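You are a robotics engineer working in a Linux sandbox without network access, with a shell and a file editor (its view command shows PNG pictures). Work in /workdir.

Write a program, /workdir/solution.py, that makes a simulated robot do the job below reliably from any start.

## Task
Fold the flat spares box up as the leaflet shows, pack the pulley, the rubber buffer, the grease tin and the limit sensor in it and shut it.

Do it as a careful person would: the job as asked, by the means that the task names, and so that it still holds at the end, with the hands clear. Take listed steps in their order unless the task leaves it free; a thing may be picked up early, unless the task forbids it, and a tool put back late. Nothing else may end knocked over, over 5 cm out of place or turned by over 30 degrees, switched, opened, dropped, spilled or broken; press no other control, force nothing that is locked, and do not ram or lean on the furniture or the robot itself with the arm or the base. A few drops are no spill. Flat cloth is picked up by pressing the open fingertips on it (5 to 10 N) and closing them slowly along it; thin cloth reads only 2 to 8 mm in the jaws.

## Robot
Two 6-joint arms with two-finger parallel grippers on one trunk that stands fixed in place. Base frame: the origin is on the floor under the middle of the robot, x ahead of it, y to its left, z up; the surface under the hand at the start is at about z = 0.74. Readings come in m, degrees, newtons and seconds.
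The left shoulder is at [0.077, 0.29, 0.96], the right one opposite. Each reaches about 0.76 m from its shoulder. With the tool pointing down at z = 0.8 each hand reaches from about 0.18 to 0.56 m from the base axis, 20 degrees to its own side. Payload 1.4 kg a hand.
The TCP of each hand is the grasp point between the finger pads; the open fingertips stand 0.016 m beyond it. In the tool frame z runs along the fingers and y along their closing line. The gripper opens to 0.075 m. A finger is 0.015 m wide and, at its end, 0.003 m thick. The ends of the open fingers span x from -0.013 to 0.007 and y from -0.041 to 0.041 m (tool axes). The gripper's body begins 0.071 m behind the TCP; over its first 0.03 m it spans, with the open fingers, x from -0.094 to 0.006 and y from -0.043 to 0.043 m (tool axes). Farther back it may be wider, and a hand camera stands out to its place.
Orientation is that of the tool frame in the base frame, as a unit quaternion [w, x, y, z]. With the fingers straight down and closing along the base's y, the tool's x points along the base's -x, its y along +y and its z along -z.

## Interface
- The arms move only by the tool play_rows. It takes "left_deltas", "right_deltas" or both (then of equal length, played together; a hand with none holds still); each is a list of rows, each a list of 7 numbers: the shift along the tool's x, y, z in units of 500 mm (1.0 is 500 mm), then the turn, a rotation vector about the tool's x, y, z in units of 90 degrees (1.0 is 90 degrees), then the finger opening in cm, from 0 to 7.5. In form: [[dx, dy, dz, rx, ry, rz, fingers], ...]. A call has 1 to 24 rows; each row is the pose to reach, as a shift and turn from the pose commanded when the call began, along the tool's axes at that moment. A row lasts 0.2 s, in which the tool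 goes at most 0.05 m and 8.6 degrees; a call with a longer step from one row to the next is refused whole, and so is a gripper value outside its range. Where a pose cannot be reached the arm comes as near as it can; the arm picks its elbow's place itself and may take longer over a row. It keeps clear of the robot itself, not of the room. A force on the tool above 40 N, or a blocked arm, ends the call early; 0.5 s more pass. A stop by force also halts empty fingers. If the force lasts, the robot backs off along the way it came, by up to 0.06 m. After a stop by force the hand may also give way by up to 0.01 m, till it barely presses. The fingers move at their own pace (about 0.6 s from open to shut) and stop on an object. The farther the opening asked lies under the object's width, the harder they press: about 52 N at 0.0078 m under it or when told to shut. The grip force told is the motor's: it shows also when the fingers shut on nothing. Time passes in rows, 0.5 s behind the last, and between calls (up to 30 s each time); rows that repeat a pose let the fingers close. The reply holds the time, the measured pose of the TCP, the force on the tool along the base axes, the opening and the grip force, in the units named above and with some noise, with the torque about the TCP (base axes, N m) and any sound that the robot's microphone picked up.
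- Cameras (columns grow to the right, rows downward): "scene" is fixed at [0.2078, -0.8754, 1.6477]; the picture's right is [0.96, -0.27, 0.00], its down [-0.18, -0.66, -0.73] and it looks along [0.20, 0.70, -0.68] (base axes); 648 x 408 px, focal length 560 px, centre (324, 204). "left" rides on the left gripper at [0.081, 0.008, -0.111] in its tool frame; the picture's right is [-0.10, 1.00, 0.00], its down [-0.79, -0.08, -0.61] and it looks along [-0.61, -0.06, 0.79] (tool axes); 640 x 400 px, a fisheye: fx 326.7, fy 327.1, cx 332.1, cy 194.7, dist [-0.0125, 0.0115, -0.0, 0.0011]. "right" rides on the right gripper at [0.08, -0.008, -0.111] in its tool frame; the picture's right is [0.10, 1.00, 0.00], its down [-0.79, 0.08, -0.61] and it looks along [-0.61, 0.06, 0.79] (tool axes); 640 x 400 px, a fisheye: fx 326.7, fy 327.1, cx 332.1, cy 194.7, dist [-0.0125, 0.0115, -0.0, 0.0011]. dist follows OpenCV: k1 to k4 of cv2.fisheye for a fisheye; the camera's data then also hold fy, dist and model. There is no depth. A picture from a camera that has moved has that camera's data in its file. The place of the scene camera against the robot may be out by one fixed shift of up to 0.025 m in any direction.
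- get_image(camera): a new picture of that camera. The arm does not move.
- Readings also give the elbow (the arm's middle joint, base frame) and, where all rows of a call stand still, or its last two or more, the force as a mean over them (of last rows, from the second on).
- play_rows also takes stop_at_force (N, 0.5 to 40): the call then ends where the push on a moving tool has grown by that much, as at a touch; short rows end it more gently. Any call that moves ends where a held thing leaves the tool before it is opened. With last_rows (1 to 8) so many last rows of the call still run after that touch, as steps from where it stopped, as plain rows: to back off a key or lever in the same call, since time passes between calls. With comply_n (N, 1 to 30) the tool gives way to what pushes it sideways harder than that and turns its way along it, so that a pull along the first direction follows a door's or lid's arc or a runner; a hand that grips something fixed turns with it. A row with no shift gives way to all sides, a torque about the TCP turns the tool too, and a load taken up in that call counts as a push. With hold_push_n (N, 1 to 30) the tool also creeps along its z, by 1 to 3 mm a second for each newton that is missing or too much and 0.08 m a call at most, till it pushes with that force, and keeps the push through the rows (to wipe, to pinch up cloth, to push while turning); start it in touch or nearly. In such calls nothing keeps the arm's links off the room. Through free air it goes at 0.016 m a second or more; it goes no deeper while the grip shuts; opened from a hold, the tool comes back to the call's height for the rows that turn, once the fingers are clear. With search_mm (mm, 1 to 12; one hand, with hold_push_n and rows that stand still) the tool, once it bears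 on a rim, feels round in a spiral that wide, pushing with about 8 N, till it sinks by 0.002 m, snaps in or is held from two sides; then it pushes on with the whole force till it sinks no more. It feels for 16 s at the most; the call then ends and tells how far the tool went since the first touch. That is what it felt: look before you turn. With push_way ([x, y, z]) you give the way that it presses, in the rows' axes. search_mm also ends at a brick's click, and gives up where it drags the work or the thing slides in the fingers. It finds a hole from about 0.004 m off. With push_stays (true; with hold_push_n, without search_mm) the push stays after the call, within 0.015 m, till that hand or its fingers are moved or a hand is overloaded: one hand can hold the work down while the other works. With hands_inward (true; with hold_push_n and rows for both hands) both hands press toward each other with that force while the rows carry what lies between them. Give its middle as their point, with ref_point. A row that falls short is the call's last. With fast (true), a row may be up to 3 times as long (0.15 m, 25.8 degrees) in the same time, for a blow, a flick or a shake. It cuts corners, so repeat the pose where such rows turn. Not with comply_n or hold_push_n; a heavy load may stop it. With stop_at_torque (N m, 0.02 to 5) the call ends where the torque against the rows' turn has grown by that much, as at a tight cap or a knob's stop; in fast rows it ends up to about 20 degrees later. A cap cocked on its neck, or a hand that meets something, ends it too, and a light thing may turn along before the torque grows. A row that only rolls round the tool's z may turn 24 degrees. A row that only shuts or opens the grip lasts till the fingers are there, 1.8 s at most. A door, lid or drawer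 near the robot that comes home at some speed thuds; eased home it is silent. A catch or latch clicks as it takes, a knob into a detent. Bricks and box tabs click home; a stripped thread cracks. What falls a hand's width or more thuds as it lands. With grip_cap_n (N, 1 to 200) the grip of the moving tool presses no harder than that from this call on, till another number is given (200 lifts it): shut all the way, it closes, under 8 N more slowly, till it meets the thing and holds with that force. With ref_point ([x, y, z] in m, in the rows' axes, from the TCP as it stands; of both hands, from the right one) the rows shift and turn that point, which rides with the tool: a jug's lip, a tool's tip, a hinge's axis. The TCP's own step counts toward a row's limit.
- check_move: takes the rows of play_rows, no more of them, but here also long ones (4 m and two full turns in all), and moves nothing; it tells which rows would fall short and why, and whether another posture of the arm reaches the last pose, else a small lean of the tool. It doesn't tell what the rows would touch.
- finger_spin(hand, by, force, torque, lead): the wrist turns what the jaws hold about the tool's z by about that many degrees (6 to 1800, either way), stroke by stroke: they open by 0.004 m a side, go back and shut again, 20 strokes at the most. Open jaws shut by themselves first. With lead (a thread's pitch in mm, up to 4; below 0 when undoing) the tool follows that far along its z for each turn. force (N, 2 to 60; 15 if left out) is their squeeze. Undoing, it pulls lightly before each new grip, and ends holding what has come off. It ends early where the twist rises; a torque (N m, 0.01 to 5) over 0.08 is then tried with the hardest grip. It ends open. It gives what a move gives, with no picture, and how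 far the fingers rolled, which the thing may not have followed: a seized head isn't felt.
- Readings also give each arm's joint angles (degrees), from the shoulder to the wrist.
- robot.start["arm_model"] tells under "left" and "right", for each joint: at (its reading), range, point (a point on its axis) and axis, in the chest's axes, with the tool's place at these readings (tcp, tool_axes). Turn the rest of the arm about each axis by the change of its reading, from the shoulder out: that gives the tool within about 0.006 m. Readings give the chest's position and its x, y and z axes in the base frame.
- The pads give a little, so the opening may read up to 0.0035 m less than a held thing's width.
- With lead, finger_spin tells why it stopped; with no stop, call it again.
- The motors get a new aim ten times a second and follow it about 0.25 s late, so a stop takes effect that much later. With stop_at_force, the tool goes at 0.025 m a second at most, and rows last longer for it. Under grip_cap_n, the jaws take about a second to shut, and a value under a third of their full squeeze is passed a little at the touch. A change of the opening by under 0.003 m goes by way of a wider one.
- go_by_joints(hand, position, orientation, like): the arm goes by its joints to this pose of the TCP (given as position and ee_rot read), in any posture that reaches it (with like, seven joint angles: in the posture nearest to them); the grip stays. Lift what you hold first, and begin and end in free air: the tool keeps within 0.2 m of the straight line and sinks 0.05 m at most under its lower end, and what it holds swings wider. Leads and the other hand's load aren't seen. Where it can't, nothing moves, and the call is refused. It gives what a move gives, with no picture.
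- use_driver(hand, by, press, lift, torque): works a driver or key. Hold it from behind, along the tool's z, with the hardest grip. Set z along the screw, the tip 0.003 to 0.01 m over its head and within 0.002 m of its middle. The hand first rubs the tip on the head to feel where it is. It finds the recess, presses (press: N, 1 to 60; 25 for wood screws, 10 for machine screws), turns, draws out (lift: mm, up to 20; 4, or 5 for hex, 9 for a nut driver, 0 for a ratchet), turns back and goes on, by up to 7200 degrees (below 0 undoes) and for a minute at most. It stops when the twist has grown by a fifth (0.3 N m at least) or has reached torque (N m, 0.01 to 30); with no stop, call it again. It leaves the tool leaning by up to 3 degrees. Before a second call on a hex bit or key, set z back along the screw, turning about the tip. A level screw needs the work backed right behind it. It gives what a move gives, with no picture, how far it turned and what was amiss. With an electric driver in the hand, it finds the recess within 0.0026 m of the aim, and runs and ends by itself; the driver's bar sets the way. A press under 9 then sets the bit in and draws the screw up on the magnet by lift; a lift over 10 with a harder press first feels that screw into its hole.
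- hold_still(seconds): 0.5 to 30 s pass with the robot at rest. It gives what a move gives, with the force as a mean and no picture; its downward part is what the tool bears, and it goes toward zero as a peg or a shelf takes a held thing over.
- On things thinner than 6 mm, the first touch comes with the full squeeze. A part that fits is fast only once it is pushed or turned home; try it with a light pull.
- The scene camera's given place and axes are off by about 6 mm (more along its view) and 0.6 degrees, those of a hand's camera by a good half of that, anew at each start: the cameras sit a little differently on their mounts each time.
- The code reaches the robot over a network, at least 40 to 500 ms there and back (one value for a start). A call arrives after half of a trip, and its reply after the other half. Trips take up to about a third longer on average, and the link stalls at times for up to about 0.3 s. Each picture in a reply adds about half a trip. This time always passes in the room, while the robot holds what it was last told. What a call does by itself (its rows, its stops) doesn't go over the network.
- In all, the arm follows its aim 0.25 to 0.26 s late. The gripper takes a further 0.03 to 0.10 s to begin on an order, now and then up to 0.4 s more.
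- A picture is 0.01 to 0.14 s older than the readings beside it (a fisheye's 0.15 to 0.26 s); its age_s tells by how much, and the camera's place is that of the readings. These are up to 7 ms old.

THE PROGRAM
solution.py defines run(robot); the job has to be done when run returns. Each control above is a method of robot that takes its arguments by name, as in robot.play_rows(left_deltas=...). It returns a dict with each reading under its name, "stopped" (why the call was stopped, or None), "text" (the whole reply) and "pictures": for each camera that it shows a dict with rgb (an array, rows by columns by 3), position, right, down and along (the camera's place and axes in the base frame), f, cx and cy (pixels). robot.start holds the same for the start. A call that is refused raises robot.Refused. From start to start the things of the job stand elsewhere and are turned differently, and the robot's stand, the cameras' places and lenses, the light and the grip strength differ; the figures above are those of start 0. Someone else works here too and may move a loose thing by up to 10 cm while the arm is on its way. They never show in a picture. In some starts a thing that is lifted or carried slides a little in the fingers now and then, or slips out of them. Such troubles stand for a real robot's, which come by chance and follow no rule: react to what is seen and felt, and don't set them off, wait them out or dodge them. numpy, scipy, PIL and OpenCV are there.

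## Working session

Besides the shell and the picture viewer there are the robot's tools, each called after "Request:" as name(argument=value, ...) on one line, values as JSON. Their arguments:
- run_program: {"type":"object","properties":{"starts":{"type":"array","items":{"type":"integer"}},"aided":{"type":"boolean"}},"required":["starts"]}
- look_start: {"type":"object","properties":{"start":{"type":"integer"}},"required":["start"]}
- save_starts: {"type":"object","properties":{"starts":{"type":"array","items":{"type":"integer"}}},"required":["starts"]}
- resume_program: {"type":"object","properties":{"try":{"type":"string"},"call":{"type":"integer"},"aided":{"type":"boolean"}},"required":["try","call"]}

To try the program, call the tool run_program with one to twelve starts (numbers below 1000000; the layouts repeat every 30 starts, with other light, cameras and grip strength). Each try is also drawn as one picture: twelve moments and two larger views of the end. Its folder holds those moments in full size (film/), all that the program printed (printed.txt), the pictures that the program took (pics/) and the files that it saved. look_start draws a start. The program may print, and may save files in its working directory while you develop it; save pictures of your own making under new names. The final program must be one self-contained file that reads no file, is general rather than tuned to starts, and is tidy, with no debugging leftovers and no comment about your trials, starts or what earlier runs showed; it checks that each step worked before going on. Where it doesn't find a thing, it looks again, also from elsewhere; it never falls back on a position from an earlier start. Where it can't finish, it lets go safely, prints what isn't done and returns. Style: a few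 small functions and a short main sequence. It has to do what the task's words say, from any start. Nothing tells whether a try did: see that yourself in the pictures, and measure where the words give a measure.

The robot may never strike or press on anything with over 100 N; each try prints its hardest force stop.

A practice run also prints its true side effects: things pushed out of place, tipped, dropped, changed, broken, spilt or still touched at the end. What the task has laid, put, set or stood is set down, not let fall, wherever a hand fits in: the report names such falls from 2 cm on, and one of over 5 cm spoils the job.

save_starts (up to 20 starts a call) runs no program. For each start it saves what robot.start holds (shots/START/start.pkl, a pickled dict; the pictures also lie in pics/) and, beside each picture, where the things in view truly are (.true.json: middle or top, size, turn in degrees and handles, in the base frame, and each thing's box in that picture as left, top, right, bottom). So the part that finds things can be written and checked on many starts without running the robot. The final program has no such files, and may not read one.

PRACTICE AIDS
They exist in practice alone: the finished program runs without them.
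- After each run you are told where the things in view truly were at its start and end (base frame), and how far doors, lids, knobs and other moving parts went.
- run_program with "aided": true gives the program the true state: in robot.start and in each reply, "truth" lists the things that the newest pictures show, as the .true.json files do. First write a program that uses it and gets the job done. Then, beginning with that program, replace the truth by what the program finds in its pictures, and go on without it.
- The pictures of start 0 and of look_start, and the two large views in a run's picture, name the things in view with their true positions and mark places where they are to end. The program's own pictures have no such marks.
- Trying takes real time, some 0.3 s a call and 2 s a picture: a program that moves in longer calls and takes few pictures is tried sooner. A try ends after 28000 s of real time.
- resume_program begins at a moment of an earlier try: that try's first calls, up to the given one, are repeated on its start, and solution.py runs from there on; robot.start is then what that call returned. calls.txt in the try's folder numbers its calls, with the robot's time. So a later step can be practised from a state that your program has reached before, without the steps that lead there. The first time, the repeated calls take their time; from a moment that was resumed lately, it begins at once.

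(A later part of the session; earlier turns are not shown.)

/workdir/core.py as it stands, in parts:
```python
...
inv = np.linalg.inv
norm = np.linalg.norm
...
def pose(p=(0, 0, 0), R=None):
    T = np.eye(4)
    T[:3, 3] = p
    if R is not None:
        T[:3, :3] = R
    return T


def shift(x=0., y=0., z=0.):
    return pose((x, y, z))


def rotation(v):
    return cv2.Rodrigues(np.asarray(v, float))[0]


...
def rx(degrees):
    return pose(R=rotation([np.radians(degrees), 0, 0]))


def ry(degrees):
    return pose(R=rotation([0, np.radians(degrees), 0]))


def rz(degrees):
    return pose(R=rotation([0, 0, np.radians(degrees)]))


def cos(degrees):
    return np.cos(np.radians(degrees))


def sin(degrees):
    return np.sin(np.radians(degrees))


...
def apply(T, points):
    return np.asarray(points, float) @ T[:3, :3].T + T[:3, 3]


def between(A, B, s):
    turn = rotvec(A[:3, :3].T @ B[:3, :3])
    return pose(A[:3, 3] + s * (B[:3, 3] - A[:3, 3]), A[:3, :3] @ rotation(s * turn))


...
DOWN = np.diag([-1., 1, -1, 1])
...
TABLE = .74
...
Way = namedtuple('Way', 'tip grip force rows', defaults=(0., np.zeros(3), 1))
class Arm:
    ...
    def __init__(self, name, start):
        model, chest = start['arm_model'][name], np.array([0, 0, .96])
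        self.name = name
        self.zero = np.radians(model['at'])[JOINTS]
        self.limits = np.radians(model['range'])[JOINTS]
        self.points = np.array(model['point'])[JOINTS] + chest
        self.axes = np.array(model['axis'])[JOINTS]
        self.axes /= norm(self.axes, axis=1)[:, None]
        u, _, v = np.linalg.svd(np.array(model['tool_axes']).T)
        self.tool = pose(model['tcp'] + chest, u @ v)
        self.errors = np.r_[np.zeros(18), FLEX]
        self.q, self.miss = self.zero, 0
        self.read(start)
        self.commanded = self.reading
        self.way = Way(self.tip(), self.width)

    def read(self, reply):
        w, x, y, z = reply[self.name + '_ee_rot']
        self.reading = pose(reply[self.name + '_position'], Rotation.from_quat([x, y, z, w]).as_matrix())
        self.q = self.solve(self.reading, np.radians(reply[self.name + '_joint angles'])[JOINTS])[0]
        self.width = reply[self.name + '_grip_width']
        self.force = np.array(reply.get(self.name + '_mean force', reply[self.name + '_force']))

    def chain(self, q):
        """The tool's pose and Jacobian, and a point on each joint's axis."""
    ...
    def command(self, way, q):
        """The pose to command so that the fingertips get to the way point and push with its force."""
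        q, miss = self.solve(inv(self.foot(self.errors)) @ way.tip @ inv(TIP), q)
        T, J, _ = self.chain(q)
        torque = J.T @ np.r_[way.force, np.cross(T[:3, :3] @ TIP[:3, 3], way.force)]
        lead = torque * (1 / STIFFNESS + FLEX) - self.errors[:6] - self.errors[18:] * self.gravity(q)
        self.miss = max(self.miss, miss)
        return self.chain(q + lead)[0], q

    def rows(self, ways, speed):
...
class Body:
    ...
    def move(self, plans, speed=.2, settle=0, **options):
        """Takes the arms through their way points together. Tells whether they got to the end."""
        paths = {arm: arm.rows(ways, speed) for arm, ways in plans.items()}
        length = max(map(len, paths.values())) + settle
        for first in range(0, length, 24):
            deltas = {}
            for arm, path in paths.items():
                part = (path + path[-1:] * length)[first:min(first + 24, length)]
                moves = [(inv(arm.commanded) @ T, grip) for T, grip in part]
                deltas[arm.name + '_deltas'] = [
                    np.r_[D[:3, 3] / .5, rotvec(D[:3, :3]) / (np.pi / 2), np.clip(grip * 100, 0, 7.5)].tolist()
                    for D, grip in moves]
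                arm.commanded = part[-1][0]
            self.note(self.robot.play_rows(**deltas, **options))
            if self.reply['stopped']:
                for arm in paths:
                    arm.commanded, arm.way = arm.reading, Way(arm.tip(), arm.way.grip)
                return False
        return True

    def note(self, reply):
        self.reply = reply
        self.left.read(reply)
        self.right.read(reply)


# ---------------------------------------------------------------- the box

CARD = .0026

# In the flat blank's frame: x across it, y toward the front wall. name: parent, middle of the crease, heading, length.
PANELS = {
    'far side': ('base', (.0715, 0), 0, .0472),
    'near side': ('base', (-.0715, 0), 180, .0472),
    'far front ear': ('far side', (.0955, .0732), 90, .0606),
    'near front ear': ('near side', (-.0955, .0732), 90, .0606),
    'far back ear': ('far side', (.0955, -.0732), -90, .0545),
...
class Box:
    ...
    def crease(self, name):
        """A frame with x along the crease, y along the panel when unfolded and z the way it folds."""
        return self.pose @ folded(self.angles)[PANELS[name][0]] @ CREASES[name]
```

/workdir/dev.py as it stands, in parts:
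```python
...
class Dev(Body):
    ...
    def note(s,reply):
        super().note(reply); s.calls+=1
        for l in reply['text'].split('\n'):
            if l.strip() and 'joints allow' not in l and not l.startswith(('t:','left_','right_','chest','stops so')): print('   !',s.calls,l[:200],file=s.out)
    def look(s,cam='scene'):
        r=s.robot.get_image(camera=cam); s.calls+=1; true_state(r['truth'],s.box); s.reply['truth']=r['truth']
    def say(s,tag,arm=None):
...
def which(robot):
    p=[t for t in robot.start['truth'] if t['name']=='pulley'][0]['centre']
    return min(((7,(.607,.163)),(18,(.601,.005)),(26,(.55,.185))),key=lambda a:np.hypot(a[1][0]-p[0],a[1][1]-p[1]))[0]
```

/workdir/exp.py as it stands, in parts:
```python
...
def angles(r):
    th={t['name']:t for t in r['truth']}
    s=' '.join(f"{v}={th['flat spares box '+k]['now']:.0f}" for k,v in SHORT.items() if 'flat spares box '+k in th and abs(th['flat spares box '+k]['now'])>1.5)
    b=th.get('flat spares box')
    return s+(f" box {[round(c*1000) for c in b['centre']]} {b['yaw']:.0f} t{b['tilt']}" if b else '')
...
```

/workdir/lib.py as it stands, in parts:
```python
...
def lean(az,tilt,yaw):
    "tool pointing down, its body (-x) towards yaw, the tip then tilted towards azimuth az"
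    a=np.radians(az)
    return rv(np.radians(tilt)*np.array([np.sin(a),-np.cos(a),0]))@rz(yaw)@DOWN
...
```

```bash
cd /workdir; cp seq.py old/seq_v1.py; python3 - <<'E'
s=open('core.py').read()
s=s.replace("""        return self.chain(q + lead)[0], q
""","""        return self.chain(np.clip(q + lead, self.limits[:, 0] + .02, self.limits[:, 1] - .02))[0], q
""")
s=s.replace("""        self.q, self.miss = self.zero, 0
""","""        self.q, self.miss, self.in_step = self.zero, 0, True
""")
s=s.replace("""            if self.reply['stopped']:
                for arm in paths:
                    arm.commanded, arm.way = arm.reading, Way(arm.tip(), arm.way.grip)
                return False
        return True
""","""            for arm in paths:
                arm.in_step &= arm.name + ' hand out of reach' not in self.reply['text']
            if self.reply['stopped']:
                for arm in paths:
                    arm.commanded, arm.way, arm.in_step = arm.reading, Way(arm.tip(), arm.way.grip), False
                return False
        return True

    def hover(self, arm, ways, **options):
        \"\"\"A move that ends in free air. Rows are relative, so after a shortfall the pose is given once in full.\"\"\"
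        self.move({arm: ways}, settle=1, **options)
        if not arm.in_step:
            T, q = arm.command(ways[-1], arm.q)
            x, y, z, w = Rotation.from_matrix(T[:3, :3]).as_quat()
            try:
                self.note(self.robot.go_by_joints(hand=arm.name, position=T[:3, 3].tolist(), orientation=[w, x, y, z],
                                                  like=np.insert(np.degrees(q), 2, 0).tolist()))
            except self.robot.Refused:
                return
            arm.commanded, arm.way, arm.in_step = T, ways[-1], True
""")
open('core.py','w').write(s)
E
cat > seq.py <<'E'
from dev import *
HOME=shift(.35,.03,TABLE)
Z=np.array([0,0,1.])
def up(way,dz): return Way(shift(z=dz)@way.tip,way.grip)
def upright(T,height):
    "the same place and heading with the fingers straight down, at this height over the table"
    v=np.cross(T[:3,2],-Z); a=np.arcsin(min(1,norm(v)))
    return pose((T[0,3],T[1,3],TABLE+height),rotation(v/(norm(v)+1e-9)*a)@T[:3,:3])
def lift_off(b,arms,dz=.06):
    b.move({a:[Way(a.way.tip,a.way.grip,rows=2),up(a.way,dz)] for a in arms})
def go(b,arm,way,height=.08,**kw):
    "over everything to a way point"
    T=arm.way.tip; ways=[]
    if norm((T-way.tip)[:2,3])>.04:
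        if T[2,3]<TABLE+height-.005: ways.append(Way(pose((*T[:2,3],TABLE+height),T[:3,:3]),arm.way.grip))
        if way.tip[2,3]<TABLE+height-.005: ways.append(Way(pose((*way.tip[:2,3],TABLE+height),way.tip[:3,:3]),way.grip))
    b.hover(arm,ways+[way],**kw)
def park(b,arm):
    s=1 if arm is b.left else -1
    go(b,arm,Way(shift(.32,s*.24,.86)@DOWN,arm.way.grip))
def drag(b):
    box=b.box; spots={b.left:(0,.10,CARD),b.right:(0,-.15,CARD)}
    def tip(T,a): return pose(apply(T,spots[a]))@DOWN
    b.move({a:[Way(shift(z=.04)@tip(box.pose,a))] for a in spots},settle=1)
    b.move({a:[Way(shift(z=-.001)@tip(box.pose,a)),Way(tip(box.pose,a),0,-13*Z,2)] for a in spots},speed=.06,settle=1)
    F={a:-13*Z for a in spots}
    b.move({a:[Way(tip(between(box.pose,HOME,s),a),0,F[a],2) for s in np.linspace(0,1,6)[1:]] for a in spots},speed=1,settle=1)
    for i in range(3):
        for a in spots: F[a]=F[a]+400*(tip(HOME,a)-a.tip())[:3,3]*[1,1,0]
        b.move({a:[Way(tip(HOME,a),0,F[a],2)] for a in spots},settle=1)
    b.move({a:[Way(pose(a.tip()[:3,3]*[1,1,0]+(TABLE+CARD)*Z)@DOWN,0,-5*Z,2)] for a in spots})
    lift_off(b,spots); b.look(); b.say('dragged')
def hold(b,arm,place,lean,force=20):
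    T=b.box.pose@shift(*place,CARD)@lean@DOWN
    go(b,arm,Way(T@shift(z=-.07)))
    b.move({arm:[Way(T@shift(z=-.02))]})
    b.move({arm:[Way(shift(z=-.001)@T),Way(shift(z=-.001)@T),Way(T,0,-force*Z,3)]},speed=.06,settle=1); b.look(); b.say('hold',arm)
def unhold(b,arm):
    T=arm.way.tip
    b.move({arm:[Way(T,rows=2),Way(T@shift(z=-.07))]})
def brace(holder,ways,share=.7):
    "the holder's way points that push back against these"
    w=holder.way
    return [Way(w.tip,w.grip,w.force*Z-share*k.force*[1,1,0],k.rows) for k in ways]
def both(b,arm,ways,**kw):
    other=b.left if arm is b.right else b.right
    return b.move({arm:ways,other:brace(other,ways)},**kw)
def moment(angle,width): return width*np.interp(angle,[0,20,90,150],[0,.65,.8,.95])
def pry(b,arm,name,along,turn,lead=5.5,roll=0,cap=10,press=17,top=32,gap=.008,inside=.020):
    H=b.box.crease('wall top' if name=='inner wall' else name)@shift(x=along); L=PANELS[name][3]+(.0069 if name=='inner wall' else 0)
    w=min(.075,L+gap+inside)
    def way(z=0,force=0,grip=w,rows=1):
        return Way(H@shift(0,L+gap,-CARD/2+z)@rx(-lead)@shift(y=-w/2)@ry(roll)@rz(turn)@DOWN,grip,-force*Z,rows)
    go(b,arm,way(.03),grip_cap_n=cap)
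    b.move({arm:[way(0),way(0,press,rows=2)]},speed=.06,settle=1)
    b.move({arm:[way(0,press,0)]},settle=6)
    w=arm.width; now=inv(H)@arm.tip(); tag=f'pry {name} lead {lead} w-L={1000*(w-L):.1f} y={1000*(now[1,3]+w/2-L):.1f} tilt={np.degrees(np.arcsin(-now[1,2])):.1f} Fz={arm.force[2]:.0f}'
    if w>L-.012:
        pivot=H@shift(0,L-w-.001,CARD/2); start=H@shift(0,L-w/2,0)@rx(-np.degrees(CARD/w))@ry(roll)@rz(turn)@DOWN
        b.move({arm:[Way(pivot@rx(a)@inv(pivot)@start,0,-(press-4)*Z) for a in np.linspace(0,top,6)[1:]]},settle=1)
    b.say(tag+f' then w-L={1000*(arm.width-L):.1f}')
    T=arm.way.tip; w=min(.075,arm.width+.014)
    b.move({arm:[Way(T,w,arm.way.force),Way(T,w,rows=2),Way(shift(z=.01)@T,w),Way(H@shift(0,L/2,.05)@ry(roll)@rz(turn)@DOWN,w)]},grip_cap_n=200); b.look()
def sweep(b,arm,name,along,turn,trail=8,roll=0,top=168,width=.146):
    H=b.box.crease(name)@shift(x=along); L=PANELS[name][3]; a0=b.box.angles[name]
    bite=np.clip(L*sin(a0)-.001,.003,.011); R=rx(trail)@ry(roll)@rz(turn)@DOWN
    def way(a,back=0,dz=0,push=1):
        if a<90: p=np.array([0,L*cos(a)+.0045+back,L*sin(a)-bite+dz])
        else: p=np.array([0,(L-bite)*cos(a)+.0043*sin(a)+back,(L-bite)*sin(a)-.0013*cos(a)+dz])
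        radial=np.array([0,cos(a),sin(a)]); tangent=np.array([0,-sin(a),cos(a)])
        F=tangent*moment(a,width)/(L if a<90 else L-bite)*np.clip((a-a0)/15,0,1)-radial*np.interp(a,[15,50,80],[3,2,0])
        return Way(H@pose(p)@R,0,H[:3,:3]@F*push)
    b.hover(arm,[way(a0,.008,.04,0)])
    b.move({arm:[way(a0,.008,0,0),way(a0,0,0,0),way(a0)]},speed=.06,settle=1)
    both(b,arm,[way(a) for a in np.linspace(a0,90,9)[1:]],settle=1); b.say('90',arm)
    both(b,arm,[way(a) for a in np.linspace(90,top,8)[1:]],settle=2); b.say('top',arm)
    both(b,arm,[way(a,push=(a-90)/(top-90)) for a in np.linspace(top,95,5)[1:]]+[way(95,.008,.04,0)]); b.look(); b.say('off')
def lift_edge(b,arm,name,along,turn,**kw):
    for i in range(4):
        if b.box.angles[name]+(b.box.angles['wall top'] if name=='inner wall' else 0)>7.5: return True
        pry(b,arm,name,along,turn,**kw)
def raise_panel(b,arm,name,along,turn,top=168,roll=0,**kw):
    for i in range(2):
        if b.box.angles[name]<60 and lift_edge(b,arm,name,along,turn,roll=roll,**kw): sweep(b,arm,name,along,turn,top=top,roll=roll)
def ear(b,arm,name,top=140):
    sx=1 if 'far' in name else -1; sy=1 if 'front' in name else -1
    H=b.box.crease(name); P=b.box.pose
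    R=P[:3,:3]@(rz(-60 if arm is b.left else 60)@DOWN)[:3,:3]
    r=.036
    def way(a,back=0,dz=0,push=1):
        p=apply(H@rx(a),(0,r,-.0013-.005-back)); n=(H@rx(a))[:3,2]
        return Way(pose(p+dz*Z,R),0,n*push*np.clip(a/20,0,1))
    go(b,arm,way(0,.014,.05,0))
    b.move({arm:[way(0,.014,0,0)]+[way(a) for a in np.linspace(0,top,11)]},speed=.1,settle=2); b.say('ear top',arm)
    b.move({arm:[way(a,push=0) for a in np.linspace(top,90,4)[1:]]+[way(90,.004,.05,0)]},speed=.1); b.look(); b.say('off')
E
cat > solution.py <<'E'
import sys; sys.path.insert(0,'/workdir')
from seq import *
def run(robot):
    st=which(robot); b=Dev(robot,st); b.look()
    drag(b)
    if norm((b.box.pose-HOME)[:2,3])>.008 or abs(b.box.pose[1,0])>.06: drag(b)
    b.move({b.left:[up(b.left.way,.03)]})
    hold(b,b.right,(0,-.045),rx(30),22)
    raise_panel(b,b.left,'far side',-.04,0,roll=-12,top=150)
    raise_panel(b,b.left,'near side',.04,180,roll=12,top=150,lead=6.5)
    ear(b,b.left,'far front ear')
    ear(b,b.left,'near front ear')
    park(b,b.left); unhold(b,b.right); park(b,b.right)
    hold(b,b.left,(0,.03),rx(-25),14)
    ear(b,b.right,'far back ear')
    ear(b,b.right,'near back ear')
    park(b,b.right); unhold(b,b.left); park(b,b.left); b.look(); b.say('end')
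E
```

```text
(no output)
```

Request:
run_program(starts=[7,18,26], aided=true)

```text
start 7: the program ran to its end; ended at 272 s after 109 calls; force stops 0; side effects: none; picture: runs/019_start7/film.png
truly, at the start (base frame, m): flat spares box middle [0.352, 0.1, 0.741], turned 174.0 degrees; pulley middle [0.607, 0.163, 0.749], turned -166.0 degrees; flat spares box inside top [0.352, 0.099, 0.743], turned 174.0 degrees; rubber buffer middle [0.526, 0.173, 0.749], turned -25.0 degrees; grease tin middle [0.549, -0.06, 0.749], turned 99.0 degrees; limit sensor middle [0.546, -0.153, 0.748], turned -179.0 degrees; flat spares box front wall middle [0.362, 0.2, 0.741], turned to -0.0 degrees (shut 90.0, open 0.0); flat spares box wall top middle [0.365, 0.227, 0.741], turned to -0.0 degrees (shut 90.0, open 0.0); flat spares box inner wall middle [0.367, 0.253, 0.741], turned to 0.0 degrees (shut 90.0, open 0.0); flat spares box left front ear middle [0.457, 0.193, 0.741], turned to -0.0 degrees (shut 90.0, open 0.0); flat spares box right front ear middle [0.268, 0.212, 0.741], turned to -0.0 degrees (shut 90.0, open 0.0); flat spares box left side middle [0.446, 0.091, 0.741], turned to -0.0 degrees (shut 90.0, open 0.0); flat spares box right side middle [0.257, 0.11, 0.741], turned to -0.0 degrees (shut 90.0, open 0.0); white guide roller middle [0.375, 0.39, 0.746], turned -90.0 degrees; white guide roller middle [0.45, 0.39, 0.746], turned -90.0 degrees; flat spares box back wall middle [0.342, 0.0, 0.741], turned to -0.0 degrees (shut 90.0, open 0.0)
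truly, at the end (base frame, m): flat spares box middle [0.353, 0.031, 0.741], turned 179.0 degrees; pulley middle [0.607, 0.163, 0.749], turned -166.0 degrees; flat spares box inside top [0.353, 0.03, 0.743], turned 179.0 degrees; rubber buffer middle [0.526, 0.173, 0.749], turned -25.0 degrees; grease tin middle [0.549, -0.06, 0.749], turned 99.0 degrees; limit sensor middle [0.546, -0.153, 0.748], turned -179.0 degrees; flat spares box lid flap middle [0.349, -0.254, 0.741], turned to 0.1 degrees (shut 90.0, open 0.0); flat spares box inner wall middle [0.355, 0.185, 0.742], turned to 0.0 degrees (shut 90.0, open 0.0); flat spares box wall top middle [0.355, 0.158, 0.742], turned to 0.3 degrees (shut 90.0, open 0.0); flat spares box lid middle [0.351, -0.164, 0.742], turned to -0.3 degrees (shut 90.0, open 0.0); flat spares box right lid wing middle [0.266, -0.166, 0.742], turned to 0.2 degrees (shut 90.0, open 0.0); flat spares box front wall middle [0.354, 0.132, 0.742], turned to 0.1 degrees (shut 90.0, open 0.0); flat spares box right front ear middle [0.259, 0.135, 0.742], turned to 0.0 degrees (shut 90.0, open 0.0); flat spares box left lid wing middle [0.436, -0.168, 0.742], turned to 0.4 degrees (shut 90.0, open 0.0); white guide roller middle [0.375, 0.39, 0.746], turned -90.0 degrees; flat spares box left front ear middle [0.449, 0.132, 0.744], turned to 0.0 degrees (shut 90.0, open 0.0)
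truly, parts that move: flat spares box front wall turns from 90 (shut) to 0 (open) degrees: -0 at the start, -0 to 0.2 on the way, 0.1 at the end; flat spares box wall top turns from 90 (shut) to 0 (open) degrees: -0 at the start, -0 to 0.3 on the way, 0.3 at the end; flat spares box inner wall turns from 90 (shut) to 0 (open) degrees: 0 at the start, 0 to 0 on the way, 0 at the end; flat spares box left front ear turns from 90 (shut) to 0 (open) degrees: -0 at the start, -0.4 to 0.1 on the way, 0 at the end; flat spares box right front ear turns from 90 (shut) to 0 (open) degrees: -0 at the start, -0 to 0.2 on the way, 0 at the end; flat spares box left side turns from 90 (shut) to 0 (open) degrees: -0 at the start, -0 to 30.2 on the way, 7.2 at the end; flat spares box right side turns from 90 (shut) to 0 (open) degrees: -0 at the start, -0 to 0.5 on the way, 0 at the end; flat spares box back wall turns from 90 (shut) to 0 (open) degrees: -0 at the start, -0.1 to 0.4 on the way, 0.2 at the end

start 18: the program ran to its end; ended at 156 s after 78 calls; force stops 0; side effects: none; picture: runs/019_start18/film.png
truly, at the start (base frame, m): flat spares box middle [0.36, 0.019, 0.741], turned -175.0 degrees; pulley middle [0.601, 0.005, 0.749], turned 83.0 degrees; flat spares box inside top [0.36, 0.018, 0.743], turned -175.0 degrees; rubber buffer middle [0.531, 0.125, 0.749], turned -149.0 degrees; grease tin middle [0.634, 0.217, 0.749], turned -13.0 degrees; limit sensor middle [0.568, -0.074, 0.748], turned 68.0 degrees; flat spares box inner wall middle [0.347, 0.173, 0.741], turned to 0.0 degrees (shut 90.0, open 0.0); flat spares box wall top middle [0.349, 0.146, 0.741], turned to -0.0 degrees (shut 90.0, open 0.0); flat spares box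 front wall middle [0.351, 0.119, 0.741], turned to -0.0 degrees (shut 90.0, open 0.0); flat spares box back wall middle [0.369, -0.081, 0.741], turned to -0.0 degrees (shut 90.0, open 0.0); flat spares box right back ear middle [0.274, -0.088, 0.741], turned to 0.0 degrees (shut 90.0, open 0.0); flat spares box left front ear middle [0.446, 0.13, 0.741], turned to -0.0 degrees (shut 90.0, open 0.0); flat spares box right side middle [0.265, 0.011, 0.741], turned to -0.0 degrees (shut 90.0, open 0.0); flat spares box right front ear middle [0.257, 0.113, 0.741], turned to -0.0 degrees (shut 90.0, open 0.0); flat spares box lid middle [0.377, -0.175, 0.741], turned to 0.0 degrees (shut 90.0, open 0.0); flat spares box right lid wing middle [0.292, -0.185, 0.741], turned to 0.0 degrees (shut 90.0, open 0.0)
truly, at the end (base frame, m): flat spares box middle [0.353, 0.029, 0.741], turned -179.0 degrees; pulley middle [0.601, 0.005, 0.749], turned 83.0 degrees; flat spares box inside top [0.353, 0.027, 0.743], turned -179.0 degrees; rubber buffer middle [0.531, 0.125, 0.749], turned -149.0 degrees; grease tin middle [0.634, 0.217, 0.749], turned -13.0 degrees; limit sensor middle [0.568, -0.074, 0.748], turned 68.0 degrees; flat spares box lid flap middle [0.359, -0.257, 0.742], turned to 0.4 degrees (shut 90.0, open 0.0); flat spares box inner wall middle [0.349, 0.182, 0.742], turned to -0.0 degrees (shut 90.0, open 0.0); flat spares box lid middle [0.357, -0.167, 0.742], turned to -0.1 degrees (shut 90.0, open 0.0); flat spares box wall top middle [0.35, 0.156, 0.742], turned to 0.3 degrees (shut 90.0, open 0.0); flat spares box right lid wing middle [0.272, -0.171, 0.742], turned to 0.2 degrees (shut 90.0, open 0.0); flat spares box front wall middle [0.35, 0.129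, 0.742], turned to 0.0 degrees (shut 90.0, open 0.0); flat spares box right front ear middle [0.256, 0.129, 0.745], turned to 0.1 degrees (shut 90.0, open 0.0); white guide roller middle [0.425, 0.34, 0.746], turned -90.0 degrees; flat spares box left lid wing middle [0.442, -0.168, 0.742], turned to 0.2 degrees (shut 90.0, open 0.0); orange bridge bar middle [0.35, 0.38, 0.744], turned 0.0 degrees
truly, parts that move: flat spares box inner wall turns from 90 (shut) to 0 (open) degrees: 0 at the start, 0 to 0 on the way, -0 at the end; flat spares box wall top turns from 90 (shut) to 0 (open) degrees: -0 at the start, -0 to 0.3 on the way, 0.3 at the end; flat spares box front wall turns from 90 (shut) to 0 (open) degrees: -0 at the start, -0 to 0.1 on the way, 0 at the end; flat spares box back wall turns from 90 (shut) to 0 (open) degrees: -0 at the start, -0.1 to 0.3 on the way, 0.1 at the end; flat spares box right back ear turns from 90 (shut) to 0 (open) degrees: 0 at the start, -0.4 to 0.3 on the way, -0.4 at the end; flat spares box left front ear turns from 90 (shut) to 0 (open) degrees: -0 at the start, -0.4 to -0 on the way, 0 at the end; flat spares box right side turns from 90 (shut) to 0 (open) degrees: -0 at the start, -0 to 33.6 on the way, 7.7 at the end; flat spares box right front ear turns from 90 (shut) to 0 (open) degrees: -0 at the start, -0.5 to 0.1 on the way, 0.1 at the end

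start 26: the program ran to its end; ended at 246 s after 116 calls; force stops 1, the hardest at 44 N; side effects: none; picture: runs/019_start26/film.png
truly, at the start (base frame, m): flat spares box middle [0.351, 0.028, 0.741], turned 170.0 degrees; pulley middle [0.55, 0.185, 0.749], turned 179.0 degrees; flat spares box inside top [0.351, 0.027, 0.743], turned 170.0 degrees; rubber buffer middle [0.567, -0.119, 0.749], turned -114.0 degrees; grease tin middle [0.558, 0.03, 0.749], turned -34.0 degrees; limit sensor middle [0.595, 0.126, 0.748], turned 98.0 degrees; flat spares box back wall middle [0.333, -0.07, 0.741], turned to -0.0 degrees (shut 90.0, open 0.0); flat spares box lid middle [0.316, -0.164, 0.741], turned to 0.0 degrees (shut 90.0, open 0.0); flat spares box right lid wing middle [0.232, -0.152, 0.741], turned to 0.0 degrees (shut 90.0, open 0.0); flat spares box right back ear middle [0.24, -0.053, 0.741], turned to 0.0 degrees (shut 90.0, open 0.0); flat spares box left lid wing middle [0.399, -0.182, 0.741], turned to 0.0 degrees (shut 90.0, open 0.0); flat spares box left back ear middle [0.427, -0.086, 0.741], turned to 0.0 degrees (shut 90.0, open 0.0); flat spares box inner wall middle [0.378, 0.18, 0.741], turned to 0.0 degrees (shut 90.0, open 0.0); flat spares box wall top middle [0.373, 0.154, 0.741], turned to -0.0 degrees (shut 90.0, open 0.0); flat spares box right front ear middle [0.276, 0.146, 0.741], turned to -0.0 degrees (shut 90.0, open 0.0); flat spares box lid flap middle [0.3, -0.253, 0.741], turned to 0.0 degrees (shut 90.0, open 0.0)
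truly, at the end (base frame, m): flat spares box middle [0.345, 0.029, 0.741], turned 176.0 degrees; pulley middle [0.55, 0.185, 0.749], turned 179.0 degrees; flat spares box inside top [0.345, 0.028, 0.743], turned 176.0 degrees; rubber buffer middle [0.567, -0.119, 0.749], turned -114.0 degrees; grease tin middle [0.558, 0.03, 0.749], turned -34.0 degrees; limit sensor middle [0.595, 0.126, 0.748], turned 98.0 degrees; flat spares box lid flap middle [0.327, -0.256, 0.742], turned to 0.0 degrees (shut 90.0, open 0.0); flat spares box lid middle [0.333, -0.166, 0.742], turned to -0.1 degrees (shut 90.0, open 0.0); flat spares box inner wall middle [0.355, 0.183, 0.742], turned to -0.0 degrees (shut 90.0, open 0.0); flat spares box wall top middle [0.353, 0.156, 0.742], turned to 0.4 degrees (shut 90.0, open 0.0); flat spares box right lid wing middle [0.248, -0.163, 0.742], turned to 0.2 degrees (shut 90.0, open 0.0); flat spares box left lid wing middle [0.418, -0.174, 0.742], turned to 0.2 degrees (shut 90.0, open 0.0); flat spares box front wall middle [0.352, 0.129, 0.742], turned to 0.3 degrees (shut 90.0, open 0.0); flat spares box right front ear middle [0.257, 0.137, 0.742], turned to 0.0 degrees (shut 90.0, open 0.0); white guide roller middle [0.375, 0.39, 0.746], turned -90.0 degrees; flat spares box back wall middle [0.339, -0.071, 0.742], turned to 0.0 degrees (shut 90.0, open 0.0)
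truly, parts that move: flat spares box back wall turns from 90 (shut) to 0 (open) degrees: -0 at the start, -0.1 to 0.4 on the way, 0 at the end; flat spares box lid turns from 90 (shut) to 0 (open) degrees: 0 at the start, -0.4 to 0.1 on the way, -0.1 at the end; flat spares box right lid wing turns from 90 (shut) to 0 (open) degrees: 0 at the start, 0 to 0.3 on the way, 0.2 at the end; flat spares box right back ear turns from 90 (shut) to 0 (open) degrees: 0 at the start, 0 to 0.6 on the way, 0.6 at the end; flat spares box left lid wing turns from 90 (shut) to 0 (open) degrees: 0 at the start, 0 to 0.2 on the way, 0.2 at the end; flat spares box left back ear turns from 90 (shut) to 0 (open) degrees: 0 at the start, 0 to 0.2 on the way, 0.2 at the end; flat spares box inner wall turns from 90 (shut) to 0 (open) degrees: 0 at the start, 0 to 0 on the way, -0 at the end; flat spares box wall top turns from 90 (shut) to 0 (open) degrees: -0 at the start, -0 to 0.5 on the way, 0.4 at the end
```

```bash
cd /workdir; for s in 7 18 26; do echo == $s; grep -v "^[0-9]* \(off\|ear\)" runs/019_start$s/out.txt | cut -c1-190 | head -16; done
```

```text
== 7
10 dragged   B[349.0 38.7] -0.6 
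19 dragged   B[351.9 30.3] -0.9 
24 hold [-0.5 -51.2 -3.9] w0.0 F[-2.8 -2.4 26.4]  B[352.0 30.3] -0.8 
28 pry far side lead 5.5 w-L=-6.5 y=-2.5 tilt=3.6 Fz=17 then w-L=-6.7  FS=30 B[351.8 30.3] -0.8 
33 90 [64.9 39.6 37.3] w0.0 F[8.2 -3.4 -2.1] FS=11 B[352.1 30.3] -0.8 
34 top [27.9 40.7 17.8] w0.0 F[3.6 -1.7 -0.6] FS=11 B[352.0 30.4] -0.9 
39 90 [65.1 41.2 36.1] w0.0 F[7.6 -4.1 -2.3] FS=11 B[352.1 30.4] -0.9 
40 top [28.8 41.0 15.9] w0.0 F[4.7 -3.0 -1.3] FS=11 B[352.0 30.4] -0.9 
45 pry near side lead 6.5 w-L=-13.3 y=-0.7 tilt=3.7 Fz=13 then w-L=-13.3  FS=11 B[352.2 30.7] -0.8 
50 pry near side lead 6.5 w-L=-12.1 y=-0.7 tilt=3.6 Fz=9 then w-L=-12.1  FS=11 B[352.4 30.7] -0.7 
55 pry near side lead 6.5 w-L=-13.9 y=-1.1 tilt=3.6 Fz=9 then w-L=-13.9  FS=11 B[352.4 30.7] -0.7 
60 pry near side lead 6.5 w-L=-16.4 y=-1.0 tilt=3.5 Fz=7 then w-L=-16.4  FS=11 B[352.7 30.7] -0.7 
65 pry near side lead 6.5 w-L=-15.3 y=-1.1 tilt=3.6 Fz=8 then w-L=-15.3  FS=11 B[352.7 30.7] -0.7 
70 pry near side lead 6.5 w-L=-14.0 y=-0.9 tilt=3.7 Fz=9 then w-L=-14.0  FS=11 B[352.7 31.0] -0.7 
75 pry near side lead 6.5 w-L=-13.9 y=-0.9 tilt=3.6 Fz=8 then w-L=-13.9  FS=11 B[352.7 31.0] -0.7 
80 pry near side lead 6.5 w-L=-15.6 y=-0.6 tilt=3.8 Fz=8 then w-L=-15.6  FS=11 B[352.8 31.2] -0.8 
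== 18
10 dragged   B[351.7 27.9] 1.3 
15 hold [-3.4 -49.9 -3.9] w0.0 F[-1.8 -3.6 28.4]  B[351.6 28.0] 1.4 
19 pry far side lead 5.5 w-L=-4.0 y=-0.9 tilt=3.6 Fz=17 then w-L=-4.2  FS=31 B[351.9 28.1] 1.4 
24 90 [64.1 39.6 37.3] w0.0 F[6.9 -4.1 -2.8] FS=12 B[351.9 28.4] 1.3 
25 top [28.7 41.6 17.4] w0.0 F[4.9 -2.7 -2.2] FS=12 B[351.8 28.4] 1.4 
30 90 [63.2 40.4 34.6] w0.0 F[6.7 -3.6 -2.4] FS=11 B[351.9 28.4] 1.3 
31 top [29.6 40.9 15.3] w0.0 F[4.7 -2.9 -2.1] FS=11 B[351.9 28.4] 1.3 
37 pry near side lead 6.5 w-L=-3.3 y=-1.2 tilt=5.3 Fz=6 then w-L=-4.2  FS=11 NS=34 B[352.1 28.3] 1.4 
42 90 [-65.4 40.1 43.0] w0.0 F[-6.2 3.6 1.7] FS=11 NS=12 B[352.1 28.6] 1.4 
43 top [-32.9 43.5 19.9] w0.0 F[-4.9 2.7 1.4] FS=11 NS=12 B[352.1 28.6] 1.4 
48 90 [-64.5 38.0 39.1] w0.0 F[-5.2 2.7 2.2] FS=11 NS=13 B[352.3 28.6] 1.3 
49 top [-33.8 44.6 20.1] w0.0 F[-5.6 3.3 1.8] FS=11 NS=13 B[352.3 28.6] 1.3 
66 hold [-1.5 35.2 -1.2] w0.0 F[2.4 0.0 16.7] FS=8 NS=8 B[352.6 28.6] 1.3 
78 end   B[352.7 28.7] 1.3 
== 26
10 dragged   B[342.0 27.3] -5.1 
19 dragged   B[344.4 28.0] -4.0 
24 hold [-1.5 -50.7 -3.5] w0.0 F[-0.7 -1.3 25.2]  B[344.4 28.0] -4.0 
28 pry far side lead 5.5 w-L=-6.9 y=-2.7 tilt=3.6 Fz=16 then w-L=-26.9   B[344.5 28.0] -4.1 
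34 pry far side lead 5.5 w-L=-5.7 y=-2.2 tilt=3.9 Fz=15 then w-L=-5.7  FS=33 B[344.7 28.2] -4.0 
39 90 [64.5 39.9 38.3] w0.0 F[6.6 -4.7 -2.0] FS=12 B[344.7 28.2] -4.0 
40 top [27.6 39.9 17.8] w0.0 F[4.6 -2.5 -1.3] FS=12 B[344.7 28.3] -4.0 
45 90 [64.4 41.1 34.5] w0.0 F[-1.1 2.1 -2.8] FS=12 B[344.7 28.3] -4.0 
46 top [28.8 39.8 15.6] w0.0 F[5.3 -2.9 -2.3] FS=12 B[344.7 28.3] -4.0 
51 pry near side lead 6.5 w-L=-14.4 y=-1.0 tilt=3.8 Fz=14 then w-L=-14.4  FS=12 B[344.8 28.3] -3.9 
56 pry near side lead 6.5 w-L=-13.9 y=-0.7 tilt=3.7 Fz=14 then w-L=-13.9  FS=12 B[345.0 28.5] -4.0 
61 pry near side lead 6.5 w-L=-15.3 y=-1.3 tilt=3.7 Fz=14 then w-L=-15.3  FS=12 B[345.0 28.6] -4.0 
66 pry near side lead 6.5 w-L=-14.4 y=-0.9 tilt=3.8 Fz=13 then w-L=-14.4  FS=12 B[345.2 28.7] -3.9 
71 pry near side lead 6.5 w-L=-14.4 y=-1.1 tilt=3.6 Fz=14 then w-L=-14.4  FS=12 B[345.3 28.7] -3.9 
76 pry near side lead 6.5 w-L=-14.4 y=-0.8 tilt=3.6 Fz=14 then w-L=-14.4  FS=12 B[345.4 28.7] -3.9 
81 pry near side lead 6.5 w-L=-15.0 y=-0.9 tilt=3.8 Fz=14 then w-L=-15.0  FS=12 B[345.4 28.7] -3.9 
```

```bash
cd /workdir; python3 - <<'E'
s=open('seq.py').read()
s=s.replace("    if w>L-.012:\n","    excess=w-L\n    if -.009<excess<.012:\n")
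s=s.replace("grip_cap_n=200); b.look()\ndef sweep","grip_cap_n=200); b.look()\n    return excess\ndef sweep")
s=s.replace("np.interp(a,[15,50,80],[3,2,0])","np.interp(a,[20,50,80],[6.5,3.5,0])")
s=s.replace("""    b.move({arm:[way(a0,.008,0,0),way(a0,0,0,0),way(a0)]},speed=.06,settle=1)
""","""    b.move({arm:[way(a0,.008,-.002,0),way(a0,0,-.002,0)]},speed=.06)
    both(b,arm,[way(a0,0,-.002)._replace(rows=2)],settle=1); b.say('in',arm)
""")
s=s.replace("""def lift_edge(b,arm,name,along,turn,**kw):
    for i in range(4):
        if b.box.angles[name]+(b.box.angles['wall top'] if name=='inner wall' else 0)>7.5: return True
        pry(b,arm,name,along,turn,**kw)
""","""def lift_edge(b,arm,name,along,turn,lead=5.2,**kw):
    for i in range(6):
        if b.box.angles[name]+(b.box.angles['wall top'] if name=='inner wall' else 0)>7.5: return True
        lead+=np.clip(160*(pry(b,arm,name,along,turn,lead,**kw)+.002),-2,2)
""")
s=s.replace("def ear(b,arm,name,top=140):\n","def ear(b,arm,name,top=140):\n    assert b.box.angles[PANELS[name][0]]>60\n")
open('seq.py','w').write(s)
s=open('solution.py').read()
s=s.replace(",lead=6.5","")
open('solution.py','w').write(s)
E
cat > show.sh <<'E'
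#!/bin/bash
for d in /workdir/runs/$(printf %03d $1)_*; do echo "== ${d##*/}"; grep -v "${2:-xxxx}" $d/out.txt | sed 's/ B\[/ [/' | cut -c1-${3:-170}; tail -3 $d/printed.txt | cut -c1-200; done
E
chmod +x show.sh
```

```text
(no output)
```

Request:
run_program(starts=[7,26], aided=true)

```text
start 7: the program crashed; ended at 157 s after 70 calls; force stops 0; side effects: spares box is still touched; picture: runs/020_start7/film.png
truly, at the start (base frame, m): flat spares box middle [0.352, 0.1, 0.741], turned 174.0 degrees; pulley middle [0.607, 0.163, 0.749], turned -166.0 degrees; flat spares box inside top [0.352, 0.099, 0.743], turned 174.0 degrees; rubber buffer middle [0.526, 0.173, 0.749], turned -25.0 degrees; grease tin middle [0.549, -0.06, 0.749], turned 99.0 degrees; limit sensor middle [0.546, -0.153, 0.748], turned -179.0 degrees; flat spares box front wall middle [0.362, 0.2, 0.741], turned to -0.0 degrees (shut 90.0, open 0.0); flat spares box wall top middle [0.365, 0.227, 0.741], turned to -0.0 degrees (shut 90.0, open 0.0); flat spares box inner wall middle [0.367, 0.253, 0.741], turned to 0.0 degrees (shut 90.0, open 0.0); flat spares box left front ear middle [0.457, 0.193, 0.741], turned to -0.0 degrees (shut 90.0, open 0.0); flat spares box right front ear middle [0.268, 0.212, 0.741], turned to -0.0 degrees (shut 90.0, open 0.0); flat spares box left side middle [0.446, 0.091, 0.741], turned to -0.0 degrees (shut 90.0, open 0.0); flat spares box right side middle [0.257, 0.11, 0.741], turned to -0.0 degrees (shut 90.0, open 0.0); white guide roller middle [0.375, 0.39, 0.746], turned -90.0 degrees; white guide roller middle [0.45, 0.39, 0.746], turned -90.0 degrees; flat spares box back wall middle [0.342, 0.0, 0.741], turned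 to -0.0 degrees (shut 90.0, open 0.0)
truly, at the end (base frame, m): flat spares box middle [0.353, 0.032, 0.741], turned 179.0 degrees; pulley middle [0.607, 0.163, 0.749], turned -166.0 degrees; flat spares box inside top [0.353, 0.03, 0.743], turned 179.0 degrees; rubber buffer middle [0.526, 0.173, 0.749], turned -25.0 degrees; grease tin middle [0.549, -0.06, 0.749], turned 99.0 degrees; limit sensor middle [0.546, -0.153, 0.748], turned -179.0 degrees; flat spares box back wall middle [0.352, -0.068, 0.742], turned to 0.4 degrees (shut 90.0, open 0.0); flat spares box right side middle [0.259, 0.033, 0.75], turned to 21.1 degrees (shut 90.0, open 0.0); flat spares box right back ear middle [0.258, -0.067, 0.75], turned to 0.3 degrees (shut 90.0, open 0.0); flat spares box left back ear middle [0.446, -0.069, 0.747], turned to 0.1 degrees (shut 90.0, open 0.0); flat spares box right front ear middle [0.26, 0.135, 0.75], turned to 0.0 degrees (shut 90.0, open 0.0); flat spares box left side middle [0.447, 0.031, 0.747], turned to 13.7 degrees (shut 90.0, open 0.0); flat spares box front wall middle [0.354, 0.132, 0.742], turned to 0.2 degrees (shut 90.0, open 0.0); flat spares box lid middle [0.35, -0.163, 0.742], turned to -0.4 degrees (shut 90.0, open 0.0); flat spares box wall top middle [0.354, 0.159, 0.742], turned to 0.2 degrees (shut 90.0, open 0.0); flat spares box right lid wing middle [0.266, -0.165, 0.742], turned to 0.4 degrees (shut 90.0, open 0.0)
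truly, parts that move: flat spares box front wall turns from 90 (shut) to 0 (open) degrees: -0 at the start, -0 to 0.2 on the way, 0.2 at the end; flat spares box wall top turns from 90 (shut) to 0 (open) degrees: -0 at the start, -0 to 0.3 on the way, 0.2 at the end; flat spares box inner wall turns from 90 (shut) to 0 (open) degrees: 0 at the start, 0 to 0 on the way, 0 at the end; flat spares box left front ear turns from 90 (shut) to 0 (open) degrees: -0 at the start, -0 to 0.1 on the way, 0 at the end; flat spares box right front ear turns from 90 (shut) to 0 (open) degrees: -0 at the start, -0 to 0.1 on the way, 0 at the end; flat spares box left side turns from 90 (shut) to 0 (open) degrees: -0 at the start, -0 to 30.6 on the way, 13.7 at the end; flat spares box right side turns from 90 (shut) to 0 (open) degrees: -0 at the start, -0 to 21.1 on the way, 21.1 at the end; flat spares box back wall turns from 90 (shut) to 0 (open) degrees: -0 at the start, -0.1 to 0.4 on the way, 0.4 at the end
Traceback (most recent call last):
  File "solution.py", line 11, in run
    ear(b,b.left,'far front ear')
    ~~~^^^^^^^^^^^^^^^^^^^^^^^^^^
  File "/workdir/seq.py", line 89, in ear
    assert b.box.angles[PANELS[name][0]]>60
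           ^^^^^^^^^^^^^^^^^^^^^^^^^^^^^^^^
AssertionError

start 26: the program crashed; ended at 124 s after 64 calls; force stops 0; side effects: spares box is still touched; picture: runs/020_start26/film.png
truly, at the start (base frame, m): flat spares box middle [0.351, 0.028, 0.741], turned 170.0 degrees; pulley middle [0.55, 0.185, 0.749], turned 179.0 degrees; flat spares box inside top [0.351, 0.027, 0.743], turned 170.0 degrees; rubber buffer middle [0.567, -0.119, 0.749], turned -114.0 degrees; grease tin middle [0.558, 0.03, 0.749], turned -34.0 degrees; limit sensor middle [0.595, 0.126, 0.748], turned 98.0 degrees; flat spares box back wall middle [0.333, -0.07, 0.741], turned to -0.0 degrees (shut 90.0, open 0.0); flat spares box lid middle [0.316, -0.164, 0.741], turned to 0.0 degrees (shut 90.0, open 0.0); flat spares box right lid wing middle [0.232, -0.152, 0.741], turned to 0.0 degrees (shut 90.0, open 0.0); flat spares box right back ear middle [0.24, -0.053, 0.741], turned to 0.0 degrees (shut 90.0, open 0.0); flat spares box left lid wing middle [0.399, -0.182, 0.741], turned to 0.0 degrees (shut 90.0, open 0.0); flat spares box left back ear middle [0.427, -0.086, 0.741], turned to 0.0 degrees (shut 90.0, open 0.0); flat spares box inner wall middle [0.378, 0.18, 0.741], turned to 0.0 degrees (shut 90.0, open 0.0); flat spares box wall top middle [0.373, 0.154, 0.741], turned to -0.0 degrees (shut 90.0, open 0.0); flat spares box right front ear middle [0.276, 0.146, 0.741], turned to -0.0 degrees (shut 90.0, open 0.0); flat spares box lid flap middle [0.3, -0.253, 0.741], turned to 0.0 degrees (shut 90.0, open 0.0)
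truly, at the end (base frame, m): flat spares box middle [0.345, 0.029, 0.741], turned 176.0 degrees; pulley middle [0.55, 0.185, 0.749], turned 179.0 degrees; flat spares box inside top [0.345, 0.028, 0.743], turned 176.0 degrees; rubber buffer middle [0.567, -0.119, 0.749], turned -114.0 degrees; grease tin middle [0.558, 0.03, 0.749], turned -34.0 degrees; limit sensor middle [0.595, 0.126, 0.748], turned 98.0 degrees; flat spares box back wall middle [0.337, -0.071, 0.741], turned to 0.3 degrees (shut 90.0, open 0.0); flat spares box right side middle [0.265, 0.036, 0.763], turned to 68.4 degrees (shut 90.0, open 0.0); flat spares box right back ear middle [0.257, -0.064, 0.763], turned to -0.3 degrees (shut 90.0, open 0.0); flat spares box right front ear middle [0.273, 0.138, 0.763], turned to -0.1 degrees (shut 90.0, open 0.0); flat spares box left back ear middle [0.432, -0.077, 0.746], turned to 0.1 degrees (shut 90.0, open 0.0); flat spares box left side middle [0.44, 0.022, 0.746], turned to 11.1 degrees (shut 90.0, open 0.0); flat spares box front wall middle [0.353, 0.129, 0.742], turned to -0.0 degrees (shut 90.0, open 0.0); flat spares box lid middle [0.33, -0.165, 0.742], turned to -0.2 degrees (shut 90.0, open 0.0); flat spares box wall top middle [0.355, 0.156, 0.742], turned to 0.5 degrees (shut 90.0, open 0.0); flat spares box inner wall middle [0.357, 0.183, 0.742], turned to -0.0 degrees (shut 90.0, open 0.0)
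truly, parts that move: flat spares box back wall turns from 90 (shut) to 0 (open) degrees: -0 at the start, -0.1 to 0.3 on the way, 0.3 at the end; flat spares box lid turns from 90 (shut) to 0 (open) degrees: 0 at the start, -0.2 to 0.1 on the way, -0.2 at the end; flat spares box right lid wing turns from 90 (shut) to 0 (open) degrees: 0 at the start, 0 to 0.2 on the way, 0.2 at the end; flat spares box right back ear turns from 90 (shut) to 0 (open) degrees: 0 at the start, -0.3 to 0.2 on the way, -0.3 at the end; flat spares box left lid wing turns from 90 (shut) to 0 (open) degrees: 0 at the start, 0 to 0.2 on the way, 0.2 at the end; flat spares box left back ear turns from 90 (shut) to 0 (open) degrees: 0 at the start, 0 to 0.1 on the way, 0.1 at the end; flat spares box inner wall turns from 90 (shut) to 0 (open) degrees: 0 at the start, 0 to 0 on the way, -0 at the end; flat spares box wall top turns from 90 (shut) to 0 (open) degrees: -0 at the start, -0 to 0.5 on the way, 0.5 at the end
Traceback (most recent call last):
  File "solution.py", line 11, in run
    ear(b,b.left,'far front ear')
    ~~~^^^^^^^^^^^^^^^^^^^^^^^^^^
  File "/workdir/seq.py", line 89, in ear
    assert b.box.angles[PANELS[name][0]]>60
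           ^^^^^^^^^^^^^^^^^^^^^^^^^^^^^^^^
AssertionError
```

```bash
cd /workdir; ./show.sh 20 dragged
```

```text
== 020_start26
24 hold [-1.3 -50.9 -3.6] w0.0 F[-1.7 -2.6 25.6]  [343.7 28.0] -4.1 
28 pry far side lead 5.2 w-L=-6.3 y=-2.6 tilt=3.4 Fz=16 then w-L=-6.3  FS=30 [343.8 27.9] -4.1 
33 in [118.8 38.8 -1.7] w0.0 F[8.9 -0.8 3.9] FS=6 [343.9 28.0] -4.2 
34 90 [64.6 39.8 39.2] w0.0 F[0.9 -0.6 -0.9] FS=10 [343.8 28.1] -4.1 
35 top [26.4 40.5 17.9] w0.0 F[4.4 -2.3 -2.2] FS=10 [344.0 28.0] -4.1 
37 off  FS=10 [344.0 28.1] -4.1 
40 in [119.4 41.9 -1.9] w0.0 F[1.3 4.1 3.3] FS=9 [343.9 28.1] -4.1 
41 90 [64.9 41.5 36.5] w0.0 F[6.9 -3.3 -1.6] FS=11 [344.0 28.1] -4.1 
42 top [28.0 40.2 16.7] w0.0 F[4.7 -2.5 -1.7] FS=11 [344.0 28.1] -4.1 
44 off  FS=11 [344.1 28.2] -4.2 
48 pry near side lead 5.2 w-L=-1.7 y=2.8 tilt=3.1 Fz=17 then w-L=-24.0  FS=11 NS=4 [344.1 28.4] -4.0 
54 pry near side lead 5.248 w-L=-6.9 y=-0.4 tilt=3.2 Fz=17 then w-L=-6.9  FS=11 NS=32 [344.1 28.7] -3.9 
   ! 55 left hand out of reach, approached as far as the arm can: row 1 (row 1: the arm can't take that pose from this posture; short by 0.0 m and 3.0 degrees)
60 in [-118.6 40.8 1.1] w0.0 F[-8.2 2.6 2.2] FS=11 NS=10 [344.1 28.7] -3.9 
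61 90 [-81.2 41.5 42.6] w0.0 F[-9.3 2.6 3.1] FS=11 NS=80 [345.0 29.2] -4.5 
62 top [-49.4 43.9 23.6] w0.0 F[-6.8 2.5 5.4] FS=11 NS=134 [345.1 29.3] -4.4 
64 off  FS=11 NS=68 [345.1 29.4] -4.5 
    assert b.box.angles[PANELS[name][0]]>60
           ^^^^^^^^^^^^^^^^^^^^^^^^^^^^^^^^
AssertionError
== 020_start7
24 hold [-2.2 -51.4 -3.7] w0.0 F[-0.9 -1.3 25.5]  [351.3 30.6] -0.4 
28 pry far side lead 5.2 w-L=-5.3 y=-2.2 tilt=3.4 Fz=17 then w-L=-5.3  FS=31 [351.7 30.6] -0.5 
33 in [119.2 38.3 -2.0] w0.0 F[10.0 -0.4 3.5] FS=6 [351.8 30.6] -0.5 
34 90 [64.8 41.4 37.1] w0.0 F[7.5 -4.1 -1.2] FS=10 [351.7 30.6] -0.5 
35 top [26.5 40.8 17.2] w0.0 F[6.2 -3.7 -2.8] FS=10 [351.7 30.6] -0.5 
37 off  FS=10 [351.7 30.8] -0.5 
40 in [119.7 41.1 -2.1] w0.0 F[-1.9 7.0 2.8] FS=10 [351.8 31.0] -0.6 
41 90 [66.4 42.1 36.6] w0.0 F[5.5 -3.8 -1.6] FS=14 [351.7 30.8] -0.5 
42 top [26.6 40.0 17.6] w0.0 F[4.3 -2.2 -0.9] FS=14 [351.6 30.9] -0.5 
44 off  FS=14 [351.6 31.1] -0.5 
48 pry near side lead 5.2 w-L=-8.8 y=-0.5 tilt=3.0 Fz=10 then w-L=-27.5  FS=14 [351.8 31.4] -0.5 
54 pry near side lead 4.112 w-L=-3.7 y=-0.3 tilt=2.8 Fz=10 then w-L=-12.7  FS=14 NS=8 [351.9 31.4] -0.4 
59 in [-117.9 41.3 2.5] w0.0 F[-8.1 1.9 1.3] FS=14 NS=8 [352.2 31.5] -0.4 
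60 90 [-64.9 40.6 42.2] w0.0 F[-3.6 3.4 1.4] FS=14 NS=10 [352.2 31.5] -0.4 
61 top [-32.9 42.7 22.7] w0.0 F[-5.3 2.9 2.0] FS=14 NS=10 [352.2 31.6] -0.4 
63 off  FS=14 NS=10 [352.2 31.6] -0.4 
66 in [-118.4 41.6 1.5] w0.0 F[-6.0 2.0 1.0] FS=14 NS=10 [352.3 31.6] -0.4 
67 90 [-66.7 37.4 41.6] w0.0 F[-5.0 3.5 0.9] FS=14 NS=21 [352.7 31.8] -0.6 
68 top [-32.4 40.7 21.0] w0.0 F[-5.3 2.9 1.6] FS=14 NS=21 [352.7 31.8] -0.6 
70 off  FS=14 NS=21 [352.7 32.0] -0.6 
    assert b.box.angles[PANELS[name][0]]>60
           ^^^^^^^^^^^^^^^^^^^^^^^^^^^^^^^^
AssertionError
```

```bash
cd /workdir; for r in 016_start18 016_start7 013_start18 013_start7; do echo == $r; grep -v '!' runs/$r/out.txt | grep -i "engaged\| 90 \|top" | cut -c1-150 | head -6; done; grep -n "def sweep" -A22 exp.py lib.py | cut -c1-170 | head -50
```

```text
== 016_start18
== 016_start7
== 013_start18
== 013_start7
```

```bash
cd /workdir; grep -l "engaged" runs/*/out.txt runs/*/printed.txt; grep -h -A2 "engaged" runs/*/out.txt runs/*/printed.txt | cut -c1-150 | head -30; grep -n "roll\|trail" runs/01[0-3]*/solution.py | head -10 | cut -c1-220
```

```text
runs/014_start18/out.txt
24 engaged [120.3711  28.34    -0.3186] w0.0 F[10.1 -3.3 -0.4] FS=7 B[327.8816  32.5078] 2.1 
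25 90 [90.2109 28.6958 39.3845] w0.0 F[ 2.   4.  -0.8] FS=69 B[326.5855  32.3633] 2.5 
26 top [45.7422 27.4503 18.4346] w0.0 F[ 5.07  2.2  21.51] FS=142 FFE=-8 FBE=-9 B[326.486   32.4329] 2.5 
--
38 engaged [-131.2753   21.3457   38.7539] w0.0 F[-0.4  0.5  2.2] FS=77 NS=12 FBE=-3 B[326.8161  32.5158] 2.4 
39 90 [-81.8362  18.3601  74.3867] w0.0 F[-1.8  1.5  1. ] FS=77 NS=12 FBE=-3 B[326.8161  32.5158] 2.4 
40 top [-52.1834  19.7702  39.7108] w0.0 F[-1.81  1.19  2.04] FS=77 NS=12 FBE=-3 B[326.8161  32.5158] 2.4 
```

```bash
cd /workdir; python3 - <<'E'
import cv2,numpy as np
a=cv2.imread('start0/pics/000_left.png'); a=(255*(a/255.)**.6).astype(np.uint8)
cv2.imwrite('v/a.png',cv2.resize(a[150:400,120:540],None,fx=2,fy=2,interpolation=cv2.INTER_CUBIC))
E
```

```text
(no output)
```

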